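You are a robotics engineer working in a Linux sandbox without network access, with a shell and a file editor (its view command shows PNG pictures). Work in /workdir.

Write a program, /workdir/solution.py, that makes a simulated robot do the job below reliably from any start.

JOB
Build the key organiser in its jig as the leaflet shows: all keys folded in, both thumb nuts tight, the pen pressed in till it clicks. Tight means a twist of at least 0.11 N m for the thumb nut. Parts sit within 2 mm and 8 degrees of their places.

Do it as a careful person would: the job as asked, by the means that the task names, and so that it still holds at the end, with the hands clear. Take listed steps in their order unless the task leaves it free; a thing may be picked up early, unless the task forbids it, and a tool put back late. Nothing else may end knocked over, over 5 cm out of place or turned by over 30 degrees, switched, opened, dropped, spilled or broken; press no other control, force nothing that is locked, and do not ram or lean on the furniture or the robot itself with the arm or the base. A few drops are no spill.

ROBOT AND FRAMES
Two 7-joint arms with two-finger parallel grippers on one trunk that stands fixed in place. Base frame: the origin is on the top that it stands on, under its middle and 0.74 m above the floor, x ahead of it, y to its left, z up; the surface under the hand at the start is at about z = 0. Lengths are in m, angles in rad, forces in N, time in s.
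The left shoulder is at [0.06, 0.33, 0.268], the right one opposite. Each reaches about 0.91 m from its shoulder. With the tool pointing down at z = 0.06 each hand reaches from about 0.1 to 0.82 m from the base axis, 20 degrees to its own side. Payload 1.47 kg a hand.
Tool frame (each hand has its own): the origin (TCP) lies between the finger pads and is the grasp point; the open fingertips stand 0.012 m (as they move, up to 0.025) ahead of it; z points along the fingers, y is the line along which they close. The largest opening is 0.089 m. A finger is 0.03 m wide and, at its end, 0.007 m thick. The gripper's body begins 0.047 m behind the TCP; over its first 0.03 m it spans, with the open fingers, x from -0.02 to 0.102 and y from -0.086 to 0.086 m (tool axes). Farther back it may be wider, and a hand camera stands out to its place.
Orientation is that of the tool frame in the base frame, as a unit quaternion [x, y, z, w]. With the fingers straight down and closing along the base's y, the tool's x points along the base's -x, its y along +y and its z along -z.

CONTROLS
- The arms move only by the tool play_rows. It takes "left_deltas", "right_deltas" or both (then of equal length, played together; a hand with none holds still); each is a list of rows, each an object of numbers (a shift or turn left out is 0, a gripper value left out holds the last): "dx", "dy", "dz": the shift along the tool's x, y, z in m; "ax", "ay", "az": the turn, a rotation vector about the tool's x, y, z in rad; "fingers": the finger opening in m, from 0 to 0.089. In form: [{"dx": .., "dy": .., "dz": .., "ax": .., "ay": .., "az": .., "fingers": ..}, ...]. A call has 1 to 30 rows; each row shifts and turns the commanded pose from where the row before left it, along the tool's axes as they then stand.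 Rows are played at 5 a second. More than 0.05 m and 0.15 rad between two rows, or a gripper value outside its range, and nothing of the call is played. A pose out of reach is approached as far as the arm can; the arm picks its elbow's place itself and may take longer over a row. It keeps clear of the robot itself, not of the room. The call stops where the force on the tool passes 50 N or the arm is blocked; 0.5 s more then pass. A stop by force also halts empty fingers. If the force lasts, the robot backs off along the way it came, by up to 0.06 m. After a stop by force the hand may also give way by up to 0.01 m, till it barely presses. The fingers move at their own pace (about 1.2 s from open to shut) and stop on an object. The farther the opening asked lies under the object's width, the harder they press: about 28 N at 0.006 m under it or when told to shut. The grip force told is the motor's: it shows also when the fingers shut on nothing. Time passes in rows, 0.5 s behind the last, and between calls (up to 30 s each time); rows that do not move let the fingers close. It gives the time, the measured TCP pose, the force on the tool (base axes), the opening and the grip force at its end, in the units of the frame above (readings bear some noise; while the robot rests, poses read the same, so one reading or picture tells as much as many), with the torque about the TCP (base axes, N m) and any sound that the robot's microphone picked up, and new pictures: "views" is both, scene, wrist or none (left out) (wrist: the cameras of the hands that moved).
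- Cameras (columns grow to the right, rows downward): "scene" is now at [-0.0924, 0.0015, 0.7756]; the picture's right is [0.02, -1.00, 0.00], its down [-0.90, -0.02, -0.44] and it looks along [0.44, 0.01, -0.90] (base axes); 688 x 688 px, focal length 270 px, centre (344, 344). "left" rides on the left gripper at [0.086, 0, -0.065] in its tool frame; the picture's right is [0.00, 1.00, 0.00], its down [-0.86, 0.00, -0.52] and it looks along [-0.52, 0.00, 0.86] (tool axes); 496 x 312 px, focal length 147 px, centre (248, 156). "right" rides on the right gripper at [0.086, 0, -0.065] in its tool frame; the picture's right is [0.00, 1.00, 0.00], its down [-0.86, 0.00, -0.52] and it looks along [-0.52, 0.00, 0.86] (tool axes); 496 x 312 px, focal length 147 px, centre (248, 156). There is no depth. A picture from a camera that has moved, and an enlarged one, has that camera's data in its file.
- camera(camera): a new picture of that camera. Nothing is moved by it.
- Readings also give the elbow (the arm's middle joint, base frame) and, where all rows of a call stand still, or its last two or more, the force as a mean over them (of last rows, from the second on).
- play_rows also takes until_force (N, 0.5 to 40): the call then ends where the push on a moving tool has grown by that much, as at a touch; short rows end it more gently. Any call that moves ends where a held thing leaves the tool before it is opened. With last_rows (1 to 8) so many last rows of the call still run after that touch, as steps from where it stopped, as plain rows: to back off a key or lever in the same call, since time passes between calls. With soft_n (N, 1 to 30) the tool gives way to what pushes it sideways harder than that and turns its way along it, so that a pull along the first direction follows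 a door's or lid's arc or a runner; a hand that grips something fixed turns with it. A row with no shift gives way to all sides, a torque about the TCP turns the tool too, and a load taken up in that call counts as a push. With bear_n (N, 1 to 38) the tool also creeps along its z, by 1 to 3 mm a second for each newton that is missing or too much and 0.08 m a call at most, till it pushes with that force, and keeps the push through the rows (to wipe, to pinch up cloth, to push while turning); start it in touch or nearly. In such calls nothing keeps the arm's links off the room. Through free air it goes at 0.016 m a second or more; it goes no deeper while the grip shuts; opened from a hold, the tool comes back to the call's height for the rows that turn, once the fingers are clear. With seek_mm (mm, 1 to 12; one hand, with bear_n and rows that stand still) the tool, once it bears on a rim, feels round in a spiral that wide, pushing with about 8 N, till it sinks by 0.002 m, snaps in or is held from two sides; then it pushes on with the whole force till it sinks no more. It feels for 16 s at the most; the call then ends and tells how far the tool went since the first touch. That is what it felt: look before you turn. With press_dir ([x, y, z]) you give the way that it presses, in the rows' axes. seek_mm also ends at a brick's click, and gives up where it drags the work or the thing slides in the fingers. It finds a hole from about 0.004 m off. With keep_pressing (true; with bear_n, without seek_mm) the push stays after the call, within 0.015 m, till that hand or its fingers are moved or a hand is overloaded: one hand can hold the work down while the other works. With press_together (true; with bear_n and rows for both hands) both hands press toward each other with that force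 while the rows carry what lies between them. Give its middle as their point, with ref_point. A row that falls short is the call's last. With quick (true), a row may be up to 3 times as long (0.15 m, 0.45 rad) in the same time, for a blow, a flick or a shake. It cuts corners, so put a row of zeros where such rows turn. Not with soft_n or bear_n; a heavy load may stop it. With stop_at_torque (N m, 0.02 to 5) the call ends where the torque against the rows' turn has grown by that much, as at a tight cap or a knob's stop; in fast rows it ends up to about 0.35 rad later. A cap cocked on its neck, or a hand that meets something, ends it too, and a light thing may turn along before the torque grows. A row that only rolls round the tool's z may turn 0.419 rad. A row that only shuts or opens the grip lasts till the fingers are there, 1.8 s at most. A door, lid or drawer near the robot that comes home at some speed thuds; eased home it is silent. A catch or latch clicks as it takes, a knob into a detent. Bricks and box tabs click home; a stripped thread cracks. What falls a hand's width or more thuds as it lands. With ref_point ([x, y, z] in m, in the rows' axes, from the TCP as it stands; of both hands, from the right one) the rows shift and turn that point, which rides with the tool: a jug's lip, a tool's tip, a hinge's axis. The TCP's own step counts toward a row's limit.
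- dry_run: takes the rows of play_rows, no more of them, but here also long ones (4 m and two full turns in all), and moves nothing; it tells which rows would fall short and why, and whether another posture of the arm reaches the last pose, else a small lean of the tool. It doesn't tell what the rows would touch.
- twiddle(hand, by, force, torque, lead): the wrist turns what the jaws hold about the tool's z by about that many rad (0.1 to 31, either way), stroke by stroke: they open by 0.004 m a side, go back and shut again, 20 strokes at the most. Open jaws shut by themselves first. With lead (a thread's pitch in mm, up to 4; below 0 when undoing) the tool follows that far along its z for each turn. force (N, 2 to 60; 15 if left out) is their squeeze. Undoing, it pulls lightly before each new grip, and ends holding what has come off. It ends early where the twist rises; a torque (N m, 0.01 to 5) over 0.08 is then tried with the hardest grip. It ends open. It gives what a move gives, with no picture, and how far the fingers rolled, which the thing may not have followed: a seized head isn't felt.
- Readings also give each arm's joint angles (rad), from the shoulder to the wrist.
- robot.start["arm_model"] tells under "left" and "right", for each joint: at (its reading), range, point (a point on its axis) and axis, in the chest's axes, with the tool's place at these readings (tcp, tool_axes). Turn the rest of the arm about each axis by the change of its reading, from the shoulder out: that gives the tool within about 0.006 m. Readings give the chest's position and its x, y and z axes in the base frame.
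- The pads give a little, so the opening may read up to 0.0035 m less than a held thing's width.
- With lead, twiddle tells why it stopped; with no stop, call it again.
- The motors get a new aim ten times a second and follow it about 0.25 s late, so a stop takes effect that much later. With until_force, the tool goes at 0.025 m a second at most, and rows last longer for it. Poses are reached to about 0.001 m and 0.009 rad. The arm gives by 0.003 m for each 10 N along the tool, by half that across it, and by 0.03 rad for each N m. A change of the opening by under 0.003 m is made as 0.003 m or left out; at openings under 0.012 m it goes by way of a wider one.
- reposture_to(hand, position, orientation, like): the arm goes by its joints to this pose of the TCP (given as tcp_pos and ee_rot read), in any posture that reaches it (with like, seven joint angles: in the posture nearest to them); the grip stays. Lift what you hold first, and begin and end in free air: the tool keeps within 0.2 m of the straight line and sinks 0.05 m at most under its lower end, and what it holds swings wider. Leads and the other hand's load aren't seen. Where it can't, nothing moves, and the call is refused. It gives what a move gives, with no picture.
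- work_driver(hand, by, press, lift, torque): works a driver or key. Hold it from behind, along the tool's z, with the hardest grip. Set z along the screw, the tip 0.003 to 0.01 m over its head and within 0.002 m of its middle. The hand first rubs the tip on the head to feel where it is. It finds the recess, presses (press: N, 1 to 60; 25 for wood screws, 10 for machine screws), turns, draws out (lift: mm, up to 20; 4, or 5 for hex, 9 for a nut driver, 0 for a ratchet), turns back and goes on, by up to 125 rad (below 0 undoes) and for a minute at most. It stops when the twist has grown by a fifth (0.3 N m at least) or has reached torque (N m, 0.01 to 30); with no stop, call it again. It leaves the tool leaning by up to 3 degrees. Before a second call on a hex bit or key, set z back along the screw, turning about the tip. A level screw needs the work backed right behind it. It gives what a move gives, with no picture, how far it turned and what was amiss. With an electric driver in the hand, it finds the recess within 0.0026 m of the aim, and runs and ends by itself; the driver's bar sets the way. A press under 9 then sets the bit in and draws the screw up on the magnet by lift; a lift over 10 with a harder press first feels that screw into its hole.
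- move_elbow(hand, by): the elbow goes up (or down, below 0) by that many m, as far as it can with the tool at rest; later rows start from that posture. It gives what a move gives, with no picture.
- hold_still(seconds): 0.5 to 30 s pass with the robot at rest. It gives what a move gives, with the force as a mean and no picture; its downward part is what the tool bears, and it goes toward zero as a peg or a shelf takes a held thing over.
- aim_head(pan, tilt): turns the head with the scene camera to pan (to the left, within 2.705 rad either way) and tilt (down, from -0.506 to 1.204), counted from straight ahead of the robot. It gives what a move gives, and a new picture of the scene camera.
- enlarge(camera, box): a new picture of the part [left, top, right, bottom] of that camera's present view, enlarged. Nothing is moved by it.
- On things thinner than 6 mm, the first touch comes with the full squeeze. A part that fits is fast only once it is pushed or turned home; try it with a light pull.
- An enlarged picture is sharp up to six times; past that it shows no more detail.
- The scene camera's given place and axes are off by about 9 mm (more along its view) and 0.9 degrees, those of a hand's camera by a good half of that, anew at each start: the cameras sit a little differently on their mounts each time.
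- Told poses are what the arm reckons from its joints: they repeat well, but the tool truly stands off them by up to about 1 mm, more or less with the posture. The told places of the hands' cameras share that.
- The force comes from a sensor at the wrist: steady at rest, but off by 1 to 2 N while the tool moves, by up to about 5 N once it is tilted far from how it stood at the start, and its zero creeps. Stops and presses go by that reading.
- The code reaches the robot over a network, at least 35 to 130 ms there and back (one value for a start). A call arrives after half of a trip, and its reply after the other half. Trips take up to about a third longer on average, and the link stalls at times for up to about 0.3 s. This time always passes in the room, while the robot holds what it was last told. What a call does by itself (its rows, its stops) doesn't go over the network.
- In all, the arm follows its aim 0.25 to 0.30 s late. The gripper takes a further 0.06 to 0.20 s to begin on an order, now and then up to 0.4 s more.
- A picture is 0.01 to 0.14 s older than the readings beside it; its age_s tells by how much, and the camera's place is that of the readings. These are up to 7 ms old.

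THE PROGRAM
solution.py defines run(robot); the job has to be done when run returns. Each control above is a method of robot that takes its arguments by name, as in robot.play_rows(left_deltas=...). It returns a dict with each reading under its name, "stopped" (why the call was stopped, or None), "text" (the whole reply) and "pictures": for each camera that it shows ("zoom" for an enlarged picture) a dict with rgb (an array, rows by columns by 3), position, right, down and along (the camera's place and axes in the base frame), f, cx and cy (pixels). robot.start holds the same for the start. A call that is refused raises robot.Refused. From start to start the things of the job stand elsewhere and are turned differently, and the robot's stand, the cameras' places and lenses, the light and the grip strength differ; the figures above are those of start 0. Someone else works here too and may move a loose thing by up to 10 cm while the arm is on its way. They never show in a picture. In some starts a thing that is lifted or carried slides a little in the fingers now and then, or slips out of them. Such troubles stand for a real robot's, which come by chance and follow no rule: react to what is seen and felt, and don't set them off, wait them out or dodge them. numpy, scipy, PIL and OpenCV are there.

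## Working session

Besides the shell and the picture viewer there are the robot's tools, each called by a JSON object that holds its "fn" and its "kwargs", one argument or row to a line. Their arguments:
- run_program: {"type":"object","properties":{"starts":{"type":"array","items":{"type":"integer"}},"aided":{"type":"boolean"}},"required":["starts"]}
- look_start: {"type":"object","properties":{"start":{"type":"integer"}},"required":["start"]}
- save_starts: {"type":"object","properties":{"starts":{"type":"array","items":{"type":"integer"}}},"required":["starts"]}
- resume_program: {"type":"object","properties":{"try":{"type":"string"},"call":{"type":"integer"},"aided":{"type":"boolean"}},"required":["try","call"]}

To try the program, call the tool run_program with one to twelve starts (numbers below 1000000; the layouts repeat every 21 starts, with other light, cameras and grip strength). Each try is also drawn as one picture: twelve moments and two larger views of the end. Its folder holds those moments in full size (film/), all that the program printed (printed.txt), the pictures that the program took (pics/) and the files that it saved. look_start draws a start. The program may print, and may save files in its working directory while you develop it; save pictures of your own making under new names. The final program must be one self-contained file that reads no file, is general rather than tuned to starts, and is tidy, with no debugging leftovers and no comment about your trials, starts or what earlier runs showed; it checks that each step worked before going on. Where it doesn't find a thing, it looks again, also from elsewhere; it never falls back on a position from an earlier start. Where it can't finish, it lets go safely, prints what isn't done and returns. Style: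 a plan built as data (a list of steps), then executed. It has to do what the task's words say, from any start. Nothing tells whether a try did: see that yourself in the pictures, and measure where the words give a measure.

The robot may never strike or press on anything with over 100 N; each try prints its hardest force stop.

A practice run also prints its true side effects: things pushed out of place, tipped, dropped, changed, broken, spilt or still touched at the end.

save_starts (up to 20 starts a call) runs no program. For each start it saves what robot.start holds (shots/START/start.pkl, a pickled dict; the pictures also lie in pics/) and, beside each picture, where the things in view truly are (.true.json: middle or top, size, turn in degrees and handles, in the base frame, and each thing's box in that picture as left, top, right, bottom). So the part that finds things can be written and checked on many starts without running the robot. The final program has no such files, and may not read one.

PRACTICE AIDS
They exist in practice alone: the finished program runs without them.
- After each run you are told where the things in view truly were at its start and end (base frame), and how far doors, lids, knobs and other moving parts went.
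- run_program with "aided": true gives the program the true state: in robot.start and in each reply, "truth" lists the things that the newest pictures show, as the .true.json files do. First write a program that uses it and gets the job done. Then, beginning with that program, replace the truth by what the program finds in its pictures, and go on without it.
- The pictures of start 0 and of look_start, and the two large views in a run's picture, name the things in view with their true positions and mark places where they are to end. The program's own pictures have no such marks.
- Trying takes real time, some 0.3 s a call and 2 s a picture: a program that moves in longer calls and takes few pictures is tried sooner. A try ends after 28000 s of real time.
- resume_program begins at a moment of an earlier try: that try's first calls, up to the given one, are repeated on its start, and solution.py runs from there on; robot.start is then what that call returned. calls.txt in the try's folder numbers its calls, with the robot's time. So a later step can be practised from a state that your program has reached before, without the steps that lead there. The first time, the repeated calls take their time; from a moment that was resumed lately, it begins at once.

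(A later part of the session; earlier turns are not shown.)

```bash
cd /workdir; cat src/e_chain.py src/f_arm.py src/g_motion.py
```

```text
# ---------------------------------------------------------------- arm kinematics

COLUMN, MOVING, ARM, UPPER_ARM, WRIST_AND_HAND = slice(3), slice(3, None), slice(3, 11), slice(6), slice(8, None)


class Chain:
    """One arm's joints, with balls that stand for its links. Postures come in batches, seven angles each."""

    def __init__(self, model, chest):
        self.rest = np.array(model["at"])
        self.low, self.high = np.array(model["range"]).T
        self.points = apply(chest, model["point"])
        self.axes = unit(np.array(model["axis"]) @ chest[:3, :3].T)
        self.skews = np.cross(np.eye(3), self.axes[:, None])
        self.tcp = chest @ pose(model["tcp"], Rotation.from_matrix(np.transpose(model["tool_axes"])).as_matrix())
        self.shoulder = self.points[1]
        elbow, wrist, flange = self.points[[3, 5, 6]]
        balls = [(0, self.shoulder * (1, 1, 0.15), 0.065), (0, self.shoulder * (1, 1, 0.55), 0.06),
                 (0, self.shoulder, 0.06), *[(0, self.shoulder + side * self.axes[1], 0.06) for side in (-0.058, 0.058)],
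                 (1, (self.shoulder + self.points[2]) / 2, 0.06), (2, elbow, 0.08),
                 (3, (elbow + wrist) / 2, 0.06), (4, wrist, 0.055),
                 (5, flange - 0.09 * self.tcp[:3, 2], 0.05), (5, flange - 0.02 * self.tcp[:3, 2], 0.045)]
        balls += [(6, apply(self.tcp, place), radius) for place, radius in (
            ((0, 0, -0.1), 0.045), ((0.08, 0, -0.07), 0.035), ((0, 0.045, -0.045), 0.03),
            ((0, -0.045, -0.045), 0.03), ((0, 0, 0), 0.028))]
        self.owners, self.centres, self.radii = (np.array(column) for column in zip(*balls))

    def links(self, joints):
        """How each link is displaced from where it stood at the start."""
        angles = (joints - self.rest)[..., None, None]
        moves = np.tile(np.eye(4), angles.shape[:-2] + (1, 1))
        moves[..., :3, :3] += np.sin(angles) * self.skews + (1 - np.cos(angles)) * (self.skews @ self.skews)
        moves[..., :3, 3] = self.points - (moves[..., :3, :3] @ self.points[..., None])[..., 0]
        for k in range(1, 7):
            moves[..., k, :, :] = moves[..., k - 1, :, :] @ moves[..., k, :, :]
        return moves

    def tool(self, joints):
        return self.links(joints)[..., 6, :, :] @ self.tcp

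    def balls(self, joints):
        moves = self.links(joints)[..., self.owners, :, :]
        return (moves[..., :3, :3] @ self.centres[..., None])[..., 0] + moves[..., :3, 3]

    def seeds(self, goals, twist):
        """Elbow-up postures near the goals, with the third joint at twist."""
        joints = np.tile((0, -0.3, twist, 2.1, 0, 1.3, 0.0), (len(goals), 1))
        have, want = self.tool(joints[0])[:3, 3] - self.shoulder, goals[:, :3, 3] - self.shoulder
        joints[:, 0] = (np.arctan2(want[:, 1], want[:, 0]) - math.atan2(have[1], have[0])) * self.axes[0, 2]
        rest = self.tool(joints)[:, :3, :3].transpose(0, 2, 1) @ goals[:, :3, :3]
        roll = np.arctan2(rest[:, 1, 0] - rest[:, 0, 1], rest[:, 0, 0] + rest[:, 1, 1])
        joints[:, 6] = roll * np.sign(self.axes[6] @ self.tcp[:3, 2])
        return joints

    def solve(self, goals, joints, rounds=14):
        """Postures that reach the goals from these seeds with the third joint held, and which of them do."""
        joints = np.array(joints, float)
        for _ in range(rounds):
            moves = self.links(joints)
            tool = moves[:, 6] @ self.tcp
            axes = (moves[..., :3, :3] @ self.axes[..., None])[..., 0]
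            points = (moves[..., :3, :3] @ self.points[..., None])[..., 0] + moves[..., :3, 3]
            slopes = np.concatenate([np.cross(axes, tool[:, None, :3, 3] - points), 0.2 * axes], 2)
            slopes[:, 2] = 0
            miss = np.c_[goals[:, :3, 3] - tool[:, :3, 3],
                         0.1 * np.cross(tool[:, :3, :3], goals[:, :3, :3], axis=1).sum(2)]
            normal = slopes @ slopes.transpose(0, 2, 1) + 1e-5 * np.eye(7)
            step = np.linalg.solve(normal, slopes @ miss[..., None])[..., 0]
            joints += step / np.maximum(np.abs(step).max(1, keepdims=True) / 0.4, 1)
        joints[:, 6] = (joints[:, 6] + math.pi) % (2 * math.pi) - math.pi
        return joints, (np.linalg.norm(miss, axis=1) < 1 * MM) & (self.margins(joints).min(1) > 0.03)

    def margins(self, joints):
        return np.minimum(joints - self.low, self.high - joints)

    def own_room(self, balls):
        """The least room between the wrist or hand and the arm's own foot and upper arm."""
        gaps = np.linalg.norm(balls[..., UPPER_ARM, None, :] - balls[..., None, WRIST_AND_HAND, :], axis=-1)
        return (gaps - self.radii[UPPER_ARM, None] - self.radii[WRIST_AND_HAND]).min((-1, -2))

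    def room(self, balls, others, which=MOVING):
        """The least room between this arm's moving links and some of the other arm's balls."""
        gaps = np.linalg.norm(balls[..., MOVING, None, :] - others[which], axis=-1)
        return (gaps - self.radii[MOVING, None] - self.radii[which]).min((-1, -2))


# ---------------------------------------------------------------- the robot's arms and their cameras

GIVE = 0.43 * MM


class Trouble(Exception):
    """Something did not go as planned; the step may be tried again."""


class Blocked(Trouble):
    """An arm met something on a long move."""


class Dropped(Exception):
    """A part has left the fingers; its frame is where that was noticed."""

    def __init__(self, thing):
        super().__init__(f"the {thing.kind.name} slipped out of the fingers")
        self.thing = thing


def quaternion(frame):
    return Rotation.from_matrix(frame[:3, :3]).as_quat().tolist()


def camera_of(picture):
    axes = np.c_[picture["right"], picture["down"], picture["along"]]
    return pose(picture["position"], Rotation.from_matrix(axes).as_matrix())


class Arm:
    """One arm: its newest readings, the pose that it was last told, and its camera."""

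    def __init__(self, robot, name, arms):
        self.robot, self.name, self.arms = robot, name, arms
        start = robot.start
        chest = pose(start["chest position"], np.transpose(start["chest axes"]))
        self.chain = Chain(start["arm_model"][name], chest)
        self.foot = pose(self.chain.shoulder * (1, 1, 0))
        self.read(start)
        self.aim = self.tool
        picture = start["pictures"][name]
        self.mount = self.told_mount = inverse(self.tool) @ camera_of(picture)
        self.lens = picture["f"], (picture["cx"], picture["cy"])
        self.size = np.array(picture["rgb"].shape[1::-1])
        self.held, self.clicked = None, False

    @property
    def other(self):
        return next(arm for arm in self.arms if arm is not self)

    def read(self, reply):
        def reading(what):
            return np.array(reply[f"{self.name}_{what}"])
        self.tool = pose(reading("tcp_pos"), Rotation.from_quat(reading("ee_rot")).as_matrix())
        self.joints, self.gap = reading("joint angles"), float(reading("finger_gap"))
        self.force, self.torque = reading("ft_force"), reading("ft_torque")

    def call(self, control, **arguments):
        try:
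            reply = getattr(self.robot, control)(**arguments)
        except self.robot.Refused as refusal:
            raise Trouble(f"{control} was refused: {refusal}") from None
        for arm in self.arms:
            arm.read(reply)
        if reply["stopped"] or control == "twiddle":
            self.aim = self.tool
        self.clicked |= any(sound in str(reply.get("heard")) for sound in ("snap", "click"))
        for arm in self.arms:
            if arm.held:
                arm.held.frame = arm.tool @ arm.held.grip
                if arm.gap < 0.3 * arm.held.hold.width:
                    thing, arm.held = arm.held, None
                    raise Dropped(thing)
        return reply

    def rows(self, goals, stride=0.03, swing=0.12):
        """Rows that lead the commanded pose along straight lines through the goals."""
        rows, at = [], self.aim
        for goal in goals:
            shift, spin = goal[:3, 3] - at[:3, 3], rotvec(at[:3, :3].T @ goal[:3, :3])
            count = max(1, math.ceil(np.linalg.norm(shift) / stride), math.ceil(np.linalg.norm(spin) / swing))
            for k in range(count):
                local = (at[:3, :3] @ turn(spin, k / count)).T @ shift
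                rows.append(dict(zip(("dx", "dy", "dz", "ax", "ay", "az"), (np.r_[local, spin] / count).tolist())))
            at = goal
        return rows

    def play(self, rows, **options):
        return self.call("play_rows", **{f"{self.name}_deltas": rows}, **options)

    def move(self, *goals, gap=None, stride=0.03, **options):
        """Moves along straight lines; tells why the move was stopped, if it was."""
        rows = self.rows(goals, stride)
        if gap is not None:
            rows[0]["fingers"] = float(gap)
        self.aim = goals[-1]
        for first in range(0, len(rows), 30):
            stopped = self.play(rows[first:first + 30], **options)["stopped"]
            if stopped:
                return stopped
        return None

    def reach(self, *goals, **options):
        """Moves through free air and makes sure that the last goal is reached."""
        stopped = self.move(*goals, **options)
        if stopped or apart(self.tool, goals[-1])[0] > 4 * MM:
            raise Trouble(f"the {self.name} hand did not get to its goal: {stopped}")

    def feel(self, goal, force):
        """Moves slowly to goal or till something is touched, and tells if that happened."""
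        return bool(self.move(goal, stride=3 * MM, until_force=force))

    def bear(self, force, gap=None, **options):
        """Presses straight down with this force, setting the fingers meanwhile if a gap is given."""
        rows = [{}, {}] + ([] if gap is None else [{"fingers": float(gap)}])
        self.play(rows, bear_n=force, press_dir=(-self.tool[2, :3]).tolist(), **options)
        self.aim = shifted(self.tool, -GIVE * max(self.force[2], 0) * Z)

    def can_move(self, *goals):
        rows = self.rows(goals, stride=0.2, swing=0.6)
        return "short" not in self.robot.dry_run(**{f"{self.name}_deltas": rows})["text"]

    def grip(self, gap):
        self.play([{"fingers": float(gap)}])

    def let_go(self, gap):
        thing, self.held = self.held, None
        self.grip(gap)
        return thing

    def swing_to(self, goal, joints):
        """Moves by the joints; where something is in the way, goes back."""
        for frame, like in ((goal, joints), (self.tool, self.joints)):
            self.aim = self.tool
            stopped = self.call("reposture_to", hand=self.name, position=frame[:3, 3].tolist(),
                                orientation=quaternion(frame), like=like.tolist())["stopped"]
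            if not stopped and frame is goal:
                self.aim = goal
                return
        self.aim = self.tool
        raise Blocked(f"the {self.name} arm was stopped on its way")

    def screens(self, tool, gap):
        return [(shape, tool) for shape in (fingers(gap), linkage(gap), PALM)]

    def sight(self, tool, gap=None):
        """What the camera would take in from this pose of the tool, as a view without a picture."""
        return View(np.empty((*self.size[::-1], 0)), tool @ self.mount, *self.lens,
                    self.screens(tool, self.gap if gap is None else gap))

    def snap(self, points, zoom=None):
        """An enlarged picture of the points: a single one, or as many joined as that zoom needs."""
        self.call("hold_still", seconds=0.5)
        pixels = self.sight(self.tool).project(points)[0].clip(0, self.size)
        low, high = pixels.min(0) - 3, pixels.max(0) + 3
        units = self.size // math.gcd(*self.size.tolist())
        wanted = ((high - low) / self.size).max() if zoom is None else 1 / zoom
        tile = units * math.ceil(np.clip(wanted, 1 / 6, 1) * self.size[0] / units[0])
        counts = np.clip(np.ceil((high - low) / tile - 0.15), 1, self.size // tile).astype(int)
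        corner = np.clip(np.round((low + high - counts * tile) / 2), 0, self.size - counts * tile).astype(int)
        tiles = [[self.robot.enlarge(camera=self.name, box=np.r_[first, first + tile].tolist())["pictures"]["zoom"]
                  for first in corner + tile * [(column, row) for column in range(counts[0])]]
                 for row in range(counts[1])]
        first = tiles[0][0]
        tool = pose(self.tool[:3, 3], camera_of(first)[:3, :3] @ self.told_mount[:3, :3].T)
        view = View(np.vstack([np.hstack([picture["rgb"] for picture in row]) for row in tiles]), tool @ self.mount,
                    first["f"], (first["cx"], first["cy"]), self.screens(tool, self.gap))
        view.tool = tool
        return view

    def remount(self, change, views):
        """Corrects the camera's place on the tool, also in views that it has taken."""
        self.mount = change @ self.mount
        for view in views:
            view.camera = view.tool @ self.mount


# ---------------------------------------------------------------- choosing postures and ways

TRAVEL_FLOOR = 65 * MM
SHELF_EDGE, SHELF_HEIGHT = 0.35, 0.655
TWISTS = (0.0, 0.6, -0.6, 1.1, -1.1)
HAND_POINTS = np.vstack([oblong(44, 2 * half, x=0) @ np.eye(2, 3) + (0, 0, z)
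                         for half, z in ((30, 25), (55, 15), (87, -40))] + [BULK.points / MM]) * MM


def down_at(position, yaw):
    """The tool pointing down; at a yaw of zero its camera is on the robot's side."""
    return level(position, yaw) @ FINGERS_DOWN


def hoisted(tool, thing=None):
    """The tool raised, if need be, till the hand and what it holds are above the travel floor."""
    points = HAND_POINTS if thing is None else np.vstack([HAND_POINTS, apply(thing.grip, thing.shape.points)])
    return shifted(tool, Z * max(TRAVEL_FLOOR + 2 * MM - apply(tool, points)[:, 2].min(), 0))


def shortfall(room, wanted):
    return np.maximum(wanted - room, 0) / wanted


class Mover:
    """Plans and makes the arms' long moves, clear of the leaflet, the shelves, the room's sides and each other."""

    def __init__(self, arms):
        self.arms = arms
        self.standing, self.failures = [], []
        self.sides = [-0.45, 0.45]

    def rooms(self, arm, joints, beside=False):
        """For each posture, the room above the travel floor, to what stands tall, to the robot and to the sides.

        Of the other arm only the foot counts, unless this one is to work beside it."""
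        tools, balls, radii = arm.chain.tool(joints), arm.chain.balls(joints), arm.chain.radii
        points = HAND_POINTS
        if arm.held:
            points = np.vstack([points, apply(arm.held.grip, arm.held.shape.points[::3])])
        points = points @ tools[..., :3, :3].swapaxes(-1, -2) + tools[..., None, :3, 3]
        tall = (np.maximum(SHELF_EDGE - balls[..., 0], SHELF_HEIGHT - balls[..., 2]) - radii).min(-1)
        for thing in self.standing:
            back = inverse(thing.frame)
            tall = np.minimum(tall, thing.shape.distance(apply(back, points)).min(-1))
            tall = np.minimum(tall, (thing.shape.distance(apply(back, balls)) - radii)[..., ARM].min(-1))
        others = arm.other.chain.balls(arm.other.joints)
        fixed = arm.chain.room(balls, others, slice(None)) - 15 * MM if beside else arm.chain.room(balls, others, COLUMN)
        wide = np.minimum(balls[..., 1] - self.sides[0], self.sides[1] - balls[..., 1]) - radii
        return np.stack([points[..., 2].min(-1) - TRAVEL_FLOOR, tall - 20 * MM,
                         np.minimum(arm.chain.own_room(balls), fixed), wide[..., MOVING].min(-1)], -1)

    def postures(self, arm, goals):
        """For chains of goals (n by steps by 4 by 4), the best postures along each, and their costs."""
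        count, steps = goals.shape[:2]
        chain = arm.chain
        goals = np.tile(goals, (len(TWISTS), 1, 1, 1))
        joints = np.vstack([chain.seeds(goals[:count, 0], twist) for twist in TWISTS])
        cost, found = 0.4 * np.abs(joints[:, 2]), []
        for step in range(steps):
            joints, reached = chain.solve(goals[:, step], joints, 8 if step else 14)
            _, tall, own, wide = self.rooms(arm, joints).T
            strain = (shortfall(chain.margins(joints), np.array([0.3, 0.3, 0.3, 0.15, 0.3, 0.3, 0.7])) ** 2).sum(1)
            strain += shortfall(joints[:, 5], 0.3) + 2 * shortfall(own, 40 * MM) ** 2 + 30 * np.maximum(-wide, 0)
            cost += strain / steps + np.where(reached & (own > 0) & (tall > -16 * MM) & (wide > -50 * MM), 0, np.inf)
            if found:
                cost[np.abs(joints - found[-1]).max(1) > 1.2] = np.inf
            found.append(joints)
        cost = (cost + 0.03 * np.abs(found[0] - arm.joints).max(1)).reshape(-1, count)
        best = cost.argmin(0) * count + np.arange(count)
        return np.stack(found, 1)[best], cost.min(0)

    def way(self, arm, end):
        """Postures to pass on the way to end, the last being end itself."""
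        chain, begin = arm.chain, arm.joints
        floor = np.minimum(self.rooms(arm, np.array([begin, end]), beside=True).min(0), 0) - 4 * MM
        middles = np.array([begin + share * (end - begin) for share in (0.5, 0.15, 0.85)])
        detours = sorted(itertools.product((0, -0.07, -0.14, 0.07), (0, 0.05, 0.11, 0.2, -0.06, -0.13)), key=np.linalg.norm)
        ways = [[end]]
        for ahead, up in detours[1:]:
            vias, reached = chain.solve(np.array([shifted(tool, (ahead, 0, up)) for tool in chain.tool(middles)]), middles)
            ways += [[via, end] for via in vias[reached]] + [[vias[1], vias[2], end]] * int(reached[1:].all())
        for leeway in (0, 12 * MM):
            for stops in ways:
                samples = np.vstack([np.linspace(a, b, 16) for a, b in zip([begin] + stops, stops)])
                if (self.rooms(arm, samples, beside=True) >= floor - leeway).all():
                    return stops
        raise Trouble(f"no clear way for the {arm.name} arm")

    def make_way(self, arm, postures):
        """Parks the other arm where it leaves room for these postures of this one, and if it can for the way there."""
        other, swept = arm.other, arm.chain.balls(np.vstack([np.linspace(arm.joints, postures[0], 16), postures]))
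        present = arm.chain.room(swept, other.chain.balls(other.joints))
        if present.min() > 45 * MM:
            return
        shoulder = other.chain.shoulder
        bearings = np.sign(shoulder[1]) * np.array([-15, 0, 20, 45, 70]) * DEG
        spots = np.array([[down_at((shoulder[0] + reach * math.cos(bearing), shoulder[1] + reach * math.sin(bearing), z),
                                   bearing + yaw)]
                          for bearing in bearings for reach, z in ((0.3, 0.3), (0.22, 0.33), (0.4, 0.25))
                          for yaw in (math.pi, 2, -2)])
        joints, costs = self.postures(other, spots)
        rooms = np.array([arm.chain.room(swept, balls) for balls in other.chain.balls(joints[:, 0])])
        costs += 5 * shortfall(rooms.min(1), 0.12) + 5 * shortfall(rooms[:, 15:].min(1), 40 * MM)
        costs[(rooms[:, 15:].min(1) < 5 * MM) | (rooms.min(1) < present.min() + 5 * MM)] = np.inf
        for best in np.argsort(costs)[:min(6, np.isfinite(costs).sum())]:
            try:
                return self.follow(other, self.way(other, joints[best, 0]), spots[best, 0])
            except Trouble:
                continue
        if present[15:].min() < 5 * MM:
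            raise Trouble(f"the {other.name} arm cannot make way")

    def follow(self, arm, stops, goal):
        for joints in stops[:-1]:
            arm.swing_to(arm.chain.tool(joints), joints)
        arm.swing_to(goal, stops[-1])

    def rise(self, arm):
        """Takes the hand straight up to the travel floor, and away from an arm's foot if that is near."""
        goal = hoisted(arm.aim, arm.held)
        if goal[2, 3] > arm.aim[2, 3] + 4 * MM:
            arm.move(goal)
        for each in self.arms:
            away = (goal[:3, 3] - each.foot[:3, 3]) * (1, 1, 0)
            if np.linalg.norm(away) < 0.15:
                arm.move(shifted(goal, 0.18 * unit(away) - away))

    def step_aside(self, arm):
        """Moves the hand a little, diagonally to its own axes, to the side where it has room."""
        goals = np.array([hoisted(arm.aim @ slid(x * MM, y * MM)) for x, y in ((-25, 27), (-25, -27), (18, 30), (18, -30))])
        joints, reached = arm.chain.solve(goals, np.tile(arm.joints, (len(goals), 1)))
        rooms = self.rooms(arm, joints, beside=True)[:, 1:].min(1)
        arm.move(goals[np.argmax(np.minimum(rooms, 10 * MM) + reached)])

    def travel(self, arm, goal, postures, beside=False):
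        """Takes the tool to goal in the first of the postures; the others are those that it will need there."""
        self.rise(arm)
        self.rise(arm.other)
        if not beside:
            self.make_way(arm, postures)
        self.follow(arm, self.way(arm, postures[0]), goal)

    def go_to_best(self, options, costs=0.0, arms=None):
        """Travels to the first goal of the cheapest chain of goals that an arm can follow: the arm and its index."""
        options, arms = np.array(options), arms or self.arms
        joints, strains = zip(*(self.postures(arm, options) for arm in arms))
        costs, trouble = np.array(strains) + costs, Trouble("the place is out of reach")
        for _ in range(10):
            shunned = np.zeros_like(costs)
            for failed, goal in self.failures:
                if failed in arms:
                    unlike = np.abs((options[:, -1] - goal) * (1, 1, 1, 10)).max((1, 2))
                    shunned[arms.index(failed)] += 3 * shortfall(unlike, 0.6) ** 2
            which, index = np.unravel_index(np.argmin(costs + shunned), costs.shape)
            if costs[which, index] == np.inf:
                break
            arm, costs[which, index] = arms[which], np.inf
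            try:
                self.travel(arm, options[index, 0], joints[which][index])
                if options.shape[1] == 1 or arm.can_move(*options[index, 1:]):
                    return arm, index
            except Trouble as newest:
                trouble = newest
            costs[which] += 0.7
            self.failures = self.failures[-11:] + [(arm, options[index, -1])]
        raise trouble
```

```bash
cd /workdir; cat src/h_scene.py src/i_holds.py
```

```text
# ---------------------------------------------------------------- what stands where

POSSIBLE, LIKELY, CONFIRMED = 1.35, 1.85, 1.7
FIELD = 0.17
BRASS_SET = (A_POST_SCALE, A_BRASS_KEY, A_LINER, A_RING)
STEEL_SET = (A_STEEL_KEY, A_PEN_SCALE, A_NUT, A_PEN)
BASE_IN_JIG = slid(z=13.4 * MM)


def span(a, b):
    return np.linalg.norm(np.subtract(a[:2], b[:2]))


def box_round(shape, frame, margin):
    low, high = shape.points.min(0) - margin, shape.points.max(0) + margin
    return apply(frame, list(itertools.product(*zip(low, high))))


def lies_at(thing, seat):
    offset = offset_of(thing.frame, seat)
    return (np.linalg.norm(offset[:2]) < 2 * MM and offset[2] < 3 * MM and tilt_of(thing.frame) < 7 * DEG
            and (thing.kind.round or abs(offset[5]) < 5 * DEG))


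class Scene:
    """Finds the fixtures and the parts with the hands' cameras and keeps track of them."""

    def __init__(self, arms, mover, kinds):
        self.arms, self.mover = arms, mover
        self.wanted = Counter(kinds)
        self.jig = self.base = None
        self.boards, self.loose, self.built, self.ghosts = [], [], [], []
        self.homes, self.hints = {}, {}

    def solids(self, but=None):
        """Everything on the table that is known, as shapes with their frames."""
        things = [self.jig] + self.boards + self.built + [each for each in self.loose if each.merit > 1.6]
        return [(thing.shape, thing.frame) for thing in things if thing is not but] + [(FOOT, arm.foot) for arm in self.arms]

    def screens(self, but=None):
        """The parts that may hide another one."""
        held = [arm.held for arm in self.arms if arm.held]
        things = self.built + held + [each for each in self.loose if each.merit > LIKELY]
        return [(thing.shape, thing.frame) for thing in things if thing is not but]

    def unsink(self, thing):
        """Raises a thing whose fitted pose reaches a little into the table, a board or the jig."""
        slabs = [(BOARD, board.frame) for board in self.boards] + [(JIG, self.jig.frame)]
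        lifts = np.arange(0, 3.5, 0.2)[:, None, None] * MM * Z
        points = apply(thing.frame, thing.shape.skin) + lifts
        rooms = [points[..., 2]] + [shape.distance(apply(inverse(frame), points)) for shape, frame in slabs]
        for room in (np.min(rooms, axis=0), rooms[0]):
            free = np.flatnonzero(room.min(1) > -0.2 * MM)
            if len(free):
                thing.frame = shifted(thing.frame, lifts[free[0], 0])
                return

    def survey(self):
        """Finds the fixtures, measures both cameras' mounts and takes stock of the parts."""
        self.find_fixtures()
        views = []
        for arm, board in zip(self.arms, self.boards):
            views.append(self.views_of(board.centre, [arm]))
            self.calibrate(arm, board, views[-1])
        liners = [max([thing.merit for thing in spot(A_LINER, pair, board.centre, FIELD)], default=0)
                  for board, pair in zip(self.boards, views)]
        for index, (board, pair) in enumerate(zip(self.boards, views)):
            brass = index == np.argmax(liners)
            board.shape, kinds = (BRASS_BOARD, BRASS_SET) if brass else (STEEL_BOARD, STEEL_SET)
            self.homes.update(dict.fromkeys(kinds, board))
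            self.take_stock(board.centre, kinds, pair)

    def overviews(self, x, y, yaw):
        """A wide picture from high up by either hand, the left one at y and the right one opposite."""
        for arm in sorted(self.arms, key=lambda each: -abs(each.tool[1, 3])):
            side = np.sign(arm.chain.shoulder[1])
            self.mover.go_to_best([[down_at((x, side * y, 0.32), side * yaw)]], arms=[arm])
        return [arm.snap(np.array([(ahead, across, 0) for ahead in (-0.2, 3) for across in (-3, 3)]), 2)
                for arm in self.arms]

    def find_fixtures(self):
        for attempt, station in enumerate(((0.33, 0.2, 0), (0.29, 0.3, 0.3), (0.3, 0.17, -0.3))):
            views = self.overviews(*station)
            if attempt == 0:
                for arm, view in zip(self.arms, views):
                    self.calibrate_roughly(arm, view)
            leaflets = [thing for y in (-0.2, 0.15) for thing in spot_fixtures(A_LEAFLET, views, np.r_[0.55, y, 0], 0.25)]
            self.mover.standing = [thing for thing in sorted(leaflets, key=lambda each: -each.merit)[:1] if thing.merit > 0.55]
            self.boards, jigs = [], []
            for found, kind, least, most in ((self.boards, A_BOARD, 0.7, 2), (jigs, A_JIG, 0.7, 1)):
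                for thing in spot_fixtures(kind, views, np.r_[0.32, -0.05, 0], 0.5):
                    clear = all(span(thing.centre, each.centre) > 0.13 for each in self.boards + self.mover.standing)
                    if clear and thing.merit > least and len(found) < most:
                        found.append(thing)
            if jigs and len(self.boards) == 2 and self.mover.standing:
                break
        if not jigs or len(self.boards) < 2:
            raise Trouble("the jig and the two parts boards were not found")
        self.jig = jigs[0]
        self.boards.sort(key=lambda board: -board.centre[1])
        self.mover.sides = [self.boards[1].centre[1] - 0.34, self.boards[0].centre[1] + 0.34]

    def calibrate_roughly(self, arm, overview):
        """Places the camera by how it sees the fingers."""
        shape = fingers(arm.gap)
        view = arm.snap(apply(arm.tool, shape.edges[:, :3]))
        view.screens, slack = [], np.array([7 * MM] * 3 + [0.3 * DEG] * 3)
        seen = search(shape, black, [view.tool], [view], slack)
        seen = refine(shape, seen, [view], (4, 3, 2, 1.2, 0.8, 0.6), prior=view.tool, slack=slack)
        arm.remount(inverse(seen) @ view.tool, [view, overview])
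        arm.finger_view = view, shape

    def calibrate(self, arm, board, views):
        """Places the camera so that it sees the fingers where they are and the board alike from two sides."""
        board.frame = max([board] + spot_fixtures(A_BOARD, views, board.centre, 0.08), key=lambda each: each.merit
                          + (each is not board)).frame
        close, shape = arm.finger_view
        for _ in range(2):
            sightings = [(close, shape, refine(shape, close.tool, [close], (1.5, 0.8, 0.6)), True)]
            for view in views:
                frame = search(BOARD, grey, [board.frame], [view], np.array([4 * MM] * 3 + [DEG] * 3), (3, 1.8, 1.2), 120)
                frame = refine(BOARD, frame, [view], (1.5, 0.8, 0.6))
                if support(BOARD, frame, [view])[0] > 0.6 and span(frame[:3, 3], board.frame[:3, 3]) < 10 * MM:
                    sightings.append((view, BOARD, frame, False))
            arm.remount(calibration(sightings), views + [close])
        frame = refine(BOARD, board.frame, views, (3, 1.5, 0.8, 0.6), slack=FLAT)
        board.frame = on_table(frame) @ spun(Z, math.pi * (frame[0, 1] < 0))

    def views_of(self, centre, arms=None):
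        """Pictures of the field round centre from two sides."""
        yaws, views = np.arange(12) * 30 * DEG, []
        goals = [[down_at(np.r_[centre[:2], 0.235] - 0.01 * turn(Z, yaw)[:, 0], yaw)] for yaw in yaws]
        costs = behind = 9.0 * (centre[0] - 0.11 * np.cos(yaws) > 0.5)
        for _ in range(2):
            arm, index = self.mover.go_to_best(goals, costs, arms)
            likeness_of_yaw = np.cos(yaws - yaws[index])
            costs = behind + 9 * (likeness_of_yaw > 0.1) + 0.5 * likeness_of_yaw
            views.append(arm.snap(np.c_[circle(FIELD) + centre[:2], np.zeros(24)], 3))
        return views

    def take_stock(self, centre, kinds, views):
        """Renews what is known of the things of these kinds in the field round centre."""
        kinds = [kind for kind in kinds if self.wanted[kind]]
        kept = [thing for thing in self.loose if thing.kind not in kinds or span(thing.centre, centre) > FIELD]
        built = [(thing.shape, thing.frame) for thing in self.built]
        found = [thing for kind in kinds for thing in spot(kind, views, centre, FIELD, built)]
        if self.built and span(centre, self.jig.centre) < FIELD:
            top = max(thing.frame[2, 3] for thing in self.built[:9]) + 4 * MM
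            found += [thing for kind in kinds for thing in spot(kind, views, self.jig.centre, 70 * MM, built, top)]
        found = [thing for thing in found if thing.merit > POSSIBLE and not self.is_print(thing, views)
                 and sum(thing.overlaps(each, -MM) for each in self.built + [self.jig]) < 0.2]
        self.loose = []
        for thing in sorted(kept + found, key=lambda each: -each.merit - 0.3 * (each in kept)):
            rivals = [each for each in self.loose + self.built
                      if thing.merit < LIKELY or each.shape is thing.shape or each.kind.paint is thing.kind.paint]
            rivals += [each for each in self.ghosts if each.kind is thing.kind and thing.merit < LIKELY]
            if (sum(each.kind is thing.kind for each in self.loose) < self.wanted[thing.kind]
                    and all(thing.overlaps(each) < 0.6 for each in rivals)):
                self.unsink(thing)
                self.loose.append(thing)

    def is_print(self, thing, views):
        """Whether a thing is seen against the leaflet, which bears pictures of all the parts."""
        behind = [(view.on_level(view.project(thing.centre[None])[0], MM), view.camera[:3, 3]) for view in views]
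        return any(LEAFLET.hides(apply(inverse(leaflet.frame), point), apply(inverse(leaflet.frame), eye))[0]
                   for leaflet in self.mover.standing for point, eye in behind)

    def places_to_look(self, first):
        """Some places, then the whole table in the order of its distance from the first of them."""
        ys = np.arange(self.mover.sides[0] + 0.2, self.mover.sides[1] - 0.1, 0.2)
        return first + sorted((np.array([x, y, 0]) for x in (0.2, 0.38) for y in ys), key=lambda at: span(at, first[0]))

    def find(self, kind):
        """A loose thing of this kind; where none is known well, the hands look for one."""
        home = self.homes[kind]
        first = [self.hints.pop(kind)] if kind in self.hints else []
        least = np.inf if first else LIKELY
        for place in self.places_to_look(first + [home.centre]):
            things = [thing for thing in self.loose if thing.kind is kind and thing.merit > least]
            if things:
                return max(things, key=self.appeal)
            least = POSSIBLE
            kinds = [each for each in self.homes if self.homes[each] is home] if span(place, home.centre) < 0.12 else [kind]
            try:
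                self.take_stock(place, kinds, self.views_of(place))
            except Trouble as trouble:
                print(f"could not look round {place[:2].round(2)}: {trouble}")
        raise Trouble(f"no {kind.name} is to be seen")

    def appeal(self, thing):
        """Of like things, one is preferred that is seen well, lies on top, is near the jig and has given no trouble."""
        troubles = sum(span(thing.centre, each.centre) < 10 * MM for each in self.ghosts)
        return min(thing.merit, 2) + 10 * thing.centre[2] - span(thing.centre, self.jig.centre) - troubles

    def lose(self, thing):
        """Notes that a thing is no longer where it was, so that it is sought round there."""
        self.loose = [each for each in self.loose if each is not thing]
        self.hints[thing.kind] = thing.centre

    def doubt(self, thing):
        """Notes that a thing may have been a mistake, so that a faint likeness there is passed over."""
        self.ghosts.append(thing)
        self.lose(thing)

    def book(self, thing, frame):
        """Counts a part as built, at this pose."""
        thing.seat, thing.frame = inverse(self.base) @ frame, frame
        self.built.append(thing)
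        self.wanted[thing.kind] -= 1

    def unbook(self, thing, seen):
        """Counts a part as loose again: as it was seen, if that is sure."""
        self.built.remove(thing)
        self.wanted[thing.kind] += 1
        if seen.merit > LIKELY:
            self.loose.append(seen)
        else:
            self.lose(thing)

    def is_threaded(self, thing):
        """Whether a thing is a nut that sits on a post, and so may not be lifted."""
        x, y, z = apply(inverse(self.base), thing.centre) / MM if thing.kind is A_NUT else (0, 0, 0)
        return math.hypot(abs(x) - POST_AT, y) < 3 and z < POST_TOP + 7 and tilt_of(thing.frame) < 15 * DEG

    def confirm(self, arm, thing):
        """Renews a loose thing's pose from two close pictures, the second one taken from a little aside."""
        here, points = arm.aim, box_round(thing.shape, thing.frame, 7 * MM)
        views = [arm.snap(points, 5)]
        self.mover.step_aside(arm)
        views.append(arm.snap(points, 5))
        arm.move(here)
        seen = recognise(thing.kind, thing.frame, views, 1.5 * NEARLY, self.screens(thing))
        if seen.merit < CONFIRMED:
            self.doubt(thing)
            raise Trouble(f"the {thing.kind.name} is not where it was seen")
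        thing.frame, thing.merit = seen.frame, seen.merit
        self.unsink(thing)

    def sight_jig(self, view):
        """Renews the poses of the jig, the posts and all that is built from a close picture, if it shows them."""
        others = self.screens()
        frame = search(JIG, grey, [self.jig.frame], [view], np.array([6 * MM, 6 * MM, MM, 0, 0, 3 * DEG]), (3, 1.8, 1, 0.6))
        frame = refine(JIG, frame, [view], (3, 2, 1.2, 0.8, 0.6), others, on_table(frame), FLAT)
        if support(JIG, frame, [view], others)[0] < 0.4:
            return False
        self.put_jig(frame)
        if self.built:
            bolted = not self.wanted[A_NUT]
            guide = next(each for each in self.built if each.kind is (A_PEN_SCALE if bolted else A_POST_SCALE))
            slack = np.array([0.6 * MM, 0.6 * MM, 0.2 * MM, 0.1 * DEG, 0.1 * DEG, 0.6 * DEG])
            frame = refine(SLOT if bolted else POSTS, guide.frame, [view], (4, 2.5, 1.5, 0.8, 0.6), self.screens(guide), slack=slack)
            self.put_base(frame @ inverse(guide.seat))
        return True

    def is_seated(self, thing, view):
        """Whether the picture shows a built part where it belongs."""
        others, slack = self.screens(thing), np.array([0.7 * MM, 0.7 * MM, 3 * MM, 4 * DEG, 4 * DEG, 10 * DEG])
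        starts = [thing.frame, search(thing.shape, thing.kind.paint, [thing.frame], [view], slack)]
        frames = [refine(thing.shape, start, [view], (2.5, 1.5, 0.8, 0.6), others, thing.frame, slack) for start in starts]
        merits = [support(thing.shape, frame, [view], others)[0] for frame in frames]
        best = int(merits[1] > merits[0] + 0.05)
        if thing.kind.hallmark and thing.kind.hallmark(frames[best], [view], others) < 0.2:
            return False
        return merits[best] > 0.4 and lies_at(Thing(thing.kind, frames[best]), thing.frame)

    def put_jig(self, frame):
        self.jig.frame = frame
        self.put_base(frame @ BASE_IN_JIG)

    def put_base(self, frame):
        self.base = frame
        for thing in self.built:
            thing.frame = frame @ thing.seat

    def find_jig(self):
        """Looks for a jig that is no longer where it was."""
        for place in self.places_to_look([self.jig.centre]):
            try:
                jigs = spot_fixtures(A_JIG, self.views_of(place), place, FIELD)
            except Trouble:
                continue
            if jigs and jigs[0].merit > 0.8:
                frame = max((jigs[0].frame @ spin for spin in A_JIG.turns), key=lambda each: each[:3, 0] @ self.jig.frame[:3, 0])
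                return self.put_jig(frame)
        raise Trouble("the jig is not to be seen")


# ---------------------------------------------------------------- ways to hold the parts

FIT, PASS, LAY = "goes to its place", "is passed to the other hand", "is laid down elsewhere"
Hold = namedtuple("Hold", "tool width opening face cost use")
Option = namedtuple("Option", "cost use hold tool on_floor")
MOST_LEAN, LAYING_LEANS = 52 * DEG, (38, 25, 12, 0)
LEAST_BITE, SPARE = 1.3 * MM, 13 * MM
ACROSS, ALONG, ROUND = attitudes([0, 180]), attitudes([90, 270]), attitudes(range(0, 360, 30))
OVERTURNED = attitudes([0, 180], (180, 0))
LEANS, ANY_LEAN = (0, 15, -15, 26, -26, 36, -36), range(-180, 180, 10)
SLIDES = (0, 4, -4, 7, -7, 9, -9, 11, -11, 13, -13)


@lru_cache(maxsize=None)
def hand(width, opening):
    """The room that the hand takes while its fingers close from opening to width."""
    shape = Shape()
    for side in (1, -1):
        for half, inner, outer, end, radius in ((16, 0.5, 6.9, 0, 3.6), (8, 6.9, 13.9, -6.4, 7.9)):
            outline = [*oblong(2 * half, 90, radius, y=end - 45, steps=3)[:8], (half, end - 45), (-half, end - 45)]
            shape.solid([(x, side * (gap / MM / 2 + y), fingertip(gap) / MM + z)
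                         for gap in (width, opening) for y in (inner, outer) for x, z in outline])
    return shape.join(linkage(opening), np.eye(4)).join(BULK, np.eye(4))


def bite(hold):
    """How far within the pads' edges the held face reaches."""
    x, _, z = apply(inverse(hold.tool), hold.face).T
    run = np.array([x[-2] - x[0], z[-2] - z[0]])
    slant = np.abs(unit(run)).sum() if np.linalg.norm(run) > 3 * MM else 1
    return slant * np.minimum(15 * MM - np.abs(x), fingertip(hold.width) - 1.5 * MM - z).max()


def holds(width, at, patch, ways, depth, leans=LEANS, slides=SLIDES, cost=0.0, floor=None, use=PASS):
    """Holds on two faces that lie width apart, all in mm and degrees.

    The faces' patch is so long and high round the point at. Each way turns the tool about that point, a lean turns
    it about the line of closing, a slide shifts it sideways, and the fingertips pass the point by depth at most.
    Holds with a floor, a height that the fingers end above, are those in which the thing can go to its place."""
    tip, result = fingertip(width * MM), []
    face = np.array([(u, 0, v) for u in np.linspace(-0.5, 0.5, 41) for v in (-0.5, 0.5)]) * np.insert(patch, 1, 0) * MM
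    ends = np.array([(x, 0, z) for x, z in oblong(32, 20, 3.6, y=tip / MM - 10)]) * MM
    for way, lean, slide in itertools.product(ways, leans, slides):
        frame = pose(np.array(at) * MM, way)
        tool = frame @ FINGERS_DOWN @ spun(Y, lean * DEG) @ slid(slide * MM, 0, depth * MM - tip)
        price = cost + abs(slide) / 25
        if floor is not None:
            tool = shifted(tool, Z * max(floor * MM - apply(tool, ends)[:, 2].min(), 0))
            price += abs(lean) / 35
        result.append(Hold(tool, width * MM, width * MM + SPARE, apply(frame, face), price, use if floor is None else FIT))
    return [hold for hold in result if bite(hold) > LEAST_BITE]


def plate_holds(height, depth, ways=ACROSS, **options):
    return [hold for x in (0, 14, -14, 28, -28, 42, -42)
            for hold in holds(26, (x, 0, height), (12, 2), ways, depth, slides=(0, 10, -10), cost=abs(x) / 60, **options)]


def rough_holds(thing):
    """Holds on a thing's outermost points wherever two of them face each other: good enough to lay it elsewhere."""
    result = []
    for yaw, lean in itertools.product(range(0, 360, 15), (0, 22, -22, 40, -40)):
        frame = inverse(thing.frame) @ down_at(thing.centre, yaw * DEG) @ spun(Y, lean * DEG)
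        points = apply(inverse(frame), thing.shape.edges[:, :3])
        for x in np.arange(points[:, 0].min() - 11 * MM, points[:, 0].max() + 12 * MM, 4 * MM):
            between = points[np.abs(points[:, 0] - x) < 16 * MM]
            low, high = between[:, 1].min(), between[:, 1].max()
            one, other = (between[np.abs(between[:, 1] - side) < 0.6 * MM] for side in (low, high))
            width = max(round((high - low) / MM), 2) * MM
            skews = np.linalg.norm((one[:, None] - other)[..., ::2], axis=-1) / width
            depths = np.maximum(one[:, None, 2], other[:, 2])
            i, j = np.unravel_index(np.argmin(skews + depths / (8 * MM)), skews.shape)
            touch = np.array([(one[i, 0] + other[j, 0]) / 2, (low + high) / 2, depths[i, j]])
            if skews[i, j] < 0.75 and width < 70 * MM:
                tool = frame @ slid(x, touch[1], touch[2] + 5 * MM - fingertip(width))
                cost = 1 + 2 * skews[i, j] + np.linalg.norm(touch) / (50 * MM)
                result.append(Hold(tool, width, width + SPARE, apply(frame, [touch, touch]), cost, LAY))
    return [hold for hold in result if bite(hold) > LEAST_BITE]


def key_holds(ways, **options):
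    return (holds(22, (0, 0, 1.1), (6, 2.2), ways, 5.5, **options)
            + holds(7.8, (28, 0, 1.1), (12, 2.2), ways, 4, cost=1.2, **options))


KEY_HOLDS = (key_holds(ACROSS, floor=-4.4) + key_holds(OVERTURNED)
             + holds(54.8, (16.4, -1, 1.1), (1, 2.2), ALONG, 5.5, slides=SLIDES[:7], cost=1.5, floor=-4.4))
HOLDS = {
    A_POST_SCALE: (plate_holds(5, 3, floor=2) + plate_holds(1, 5, OVERTURNED)
                   + [hold for x in (POST_AT, -POST_AT)
                      for hold in holds(5, (x, 0, 24), (2, 4), ROUND, 10, slides=(0,), cost=1.6, floor=8)
                      + holds(5, (x, 0, 22), (2, 4), ALONG, 10, ANY_LEAN, (0, 8, -8), cost=1.6)]),
    A_BRASS_KEY: KEY_HOLDS,
    A_STEEL_KEY: KEY_HOLDS,
    A_LINER: plate_holds(1, 5.5, floor=-4.5),
    A_RING: holds(18, (0, 0, 1.5), (1, 3), ROUND, 5, floor=-3.5),
    A_PEN_SCALE: (plate_holds(7, 7, floor=0) + plate_holds(1, 7, OVERTURNED)
                  + holds(8, (0, 0, 4), (12, 20), attitudes([0, 180], (90, 0), (-90, 0)), 3, cost=1)),
    A_NUT: (holds(19.6, (0, 0, 3), (1, 2), ROUND, 6, (0,), (0,), floor=-3)
            + holds(19.6, (0, 0, 2), (1, 2), ROUND, 5, ANY_LEAN, (0, 5, -5, 9, -9), use=LAY)
            + holds(12, (0, 0, 0), (6, 6), attitudes(range(0, 360, 90)) @ turn(Y, 90 * DEG) @ turn(Z, 90 * DEG), 4,
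                    slides=(0,), cost=2, use=LAY)),
    A_PEN: (holds(6, (0, 0, 8.5), (10, 2), ACROSS, 4, slides=(0, 8, -8), floor=4.5)
            + holds(62, (-1.1, 0, 0), (0, 0), ALONG, 6, ANY_LEAN)),
}


def clearances(shape, tools, solids):
    """The least room between the shape, at each of these poses, and the solids or the table."""
    tools, middle = np.array(tools), np.mean(tools, axis=0)[:3, 3]
    own = shape.points @ tools[:, :3, :3].transpose(0, 2, 1) + tools[:, None, :3, 3]
    room = own[..., 2].min(1)
    for solid, frame in solids:
        points = apply(frame, solid.skin)
        points = points[np.linalg.norm(points - middle, axis=1) < 0.11]
        if len(points):
            local = ((points - tools[:, None, :3, 3]) @ tools[:, :3, :3]).astype(np.float32)
            room = np.min([room, shape.distance(local).min(1), solid.distance(apply(inverse(frame), own)).min(1)], axis=0)
    return room


def laid(shape, tool, width):
    """The shape's pose on the table, as near upright as a hand at this pose on it can set it down, and a cost.

    That counts the tilt that is left and how far the shape is still to fall because the fingers touch first."""
    choices = []
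    for lean in LAYING_LEANS:
        excess = max(math.acos(np.clip(-tool[2, 2], -1, 1)) - lean * DEG, 0)
        frame = spun(unit(np.cross(tool[:3, 2], -Z) + 1e-6 * tool[:3, 1]), excess)
        own = apply(frame, shape.points)[:, 2].min()
        fall = max(own - apply(frame @ tool, hand(width, width).points)[:, 2].min(), 0)
        choices.append((shifted(frame, Z * (fall - own)), (excess / (25 * DEG)) ** 2 / (1 + excess) + fall / (3 * MM)))
    return min(choices, key=lambda choice: choice[1])


def cleared(frame, candidates, solids, spare, wanted=0.0):
    """Those of the holds that keep a bite when drawn up out of the solids, so drawn up, with the room round them."""
    result = []
    for width in sorted({hold.width for hold in candidates}):
        group, shape = [hold for hold in candidates if hold.width == width], hand(width, width + spare)
        for _ in range(5):
            if not group:
                break
            rooms = clearances(shape, [frame @ hold.tool for hold in group], solids) - wanted
            free = [(hold._replace(opening=width + spare), room) for hold, room in zip(group, rooms) if room > -0.05 * MM]
            if free:
                above = clearances(shape, [shifted(frame @ hold.tool, 3 * MM * Z) for hold, _ in free], solids)
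                result += [(hold, room, side_room) for (hold, room), side_room in zip(free, above)]
            group = [hold._replace(tool=shifted(hold.tool, -room * frame[2, :3]))
                     for hold, room in zip(group, rooms) if room <= -0.05 * MM]
            group = [hold for hold in group if bite(hold) > LEAST_BITE]
    return result


def hold_cost(hold):
    return hold.cost + 3 * MM / bite(hold) - 0.5


def second_holds(kind, first):
    """The holds in which the other hand can take over a thing from the first hold, the best first."""
    frame = slid(z=1)
    giver = [(hand(first.width, first.width + SPARE), frame @ first.tool)]
    takes = [hold for hold in HOLDS[kind] if hold.use == FIT and hold.tool[:3, 2] @ first.tool[:3, 2] < 0.4]
    return sorted((hold for hold, _, _ in cleared(frame, takes, giver, SPARE, 3.5 * MM) if bite(hold) > 2.4 * MM), key=hold_cost)


def options_for(thing, solids, thorough):
    """The holds that can be taken on a thing where it lies, the best of each direction, and what to do after each.

    Unless it is to be thorough, the search ends as soon as there are some good ones."""
    options, best = [], {}
    usable = [hold for hold in HOLDS[thing.kind] if (thing.frame @ hold.tool)[2, 2] < -math.cos(MOST_LEAN)]
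    for group in ([hold for hold in usable if hold.use == FIT], [hold for hold in usable if hold.use != FIT], None):
        for spare, extra in ((SPARE, 0), (SPARE / 2, 1)):
            if thorough or sum(option.cost < (2.5 if option.use == FIT else 2) for option in options) < 4:
                for hold, room, side_room in cleared(thing.frame, rough_holds(thing) if group is None else group, solids, spare):
                    tool = thing.frame @ hold.tool
                    cost = (hold_cost(hold) + extra + 2 * shortfall(side_room, 2.4 * MM)
                            + (math.acos(min(-tool[2, 2], 1)) / (50 * DEG)) ** 2)
                    options.append(Option(cost, hold.use, hold, tool, room < 0.8 * MM))
    for option in sorted(options, key=lambda each: each.cost):
        best.setdefault((option.use, tuple(option.hold.tool[:3, :3].round(2).ravel() + 0)), option)
    return sorted((planned(thing, option) for option in best.values()), key=lambda each: each.cost)


def planned(thing, option):
    """Adds to an option's cost what has to follow it."""
    if option.use == FIT:
        return option
    for hold in second_holds(thing.kind, option.hold)[:1] if option.use == PASS else ():
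        return option._replace(cost=option.cost + hold_cost(hold) + 2)
    return option._replace(use=LAY, cost=option.cost + 4 + laid(thing.shape, option.hold.tool, option.hold.width)[1])


def meeting_poses(first, second, side):
    """Poses in the air for a thing on which two tools lie so, with the second one toward that side of the robot."""
    across = unit(first[:3, 2] - second[:3, 2])
    facing = Rotation.align_vectors([side * Y], [across])[0].as_matrix()
    return [pose((x, 0, 0.2), turn(Z, yaw * DEG) @ turn(Y, spin * DEG) @ facing)
            for x in (0.24, 0.32) for yaw in (0, 25, -25) for spin in range(0, 360, 30)]
```

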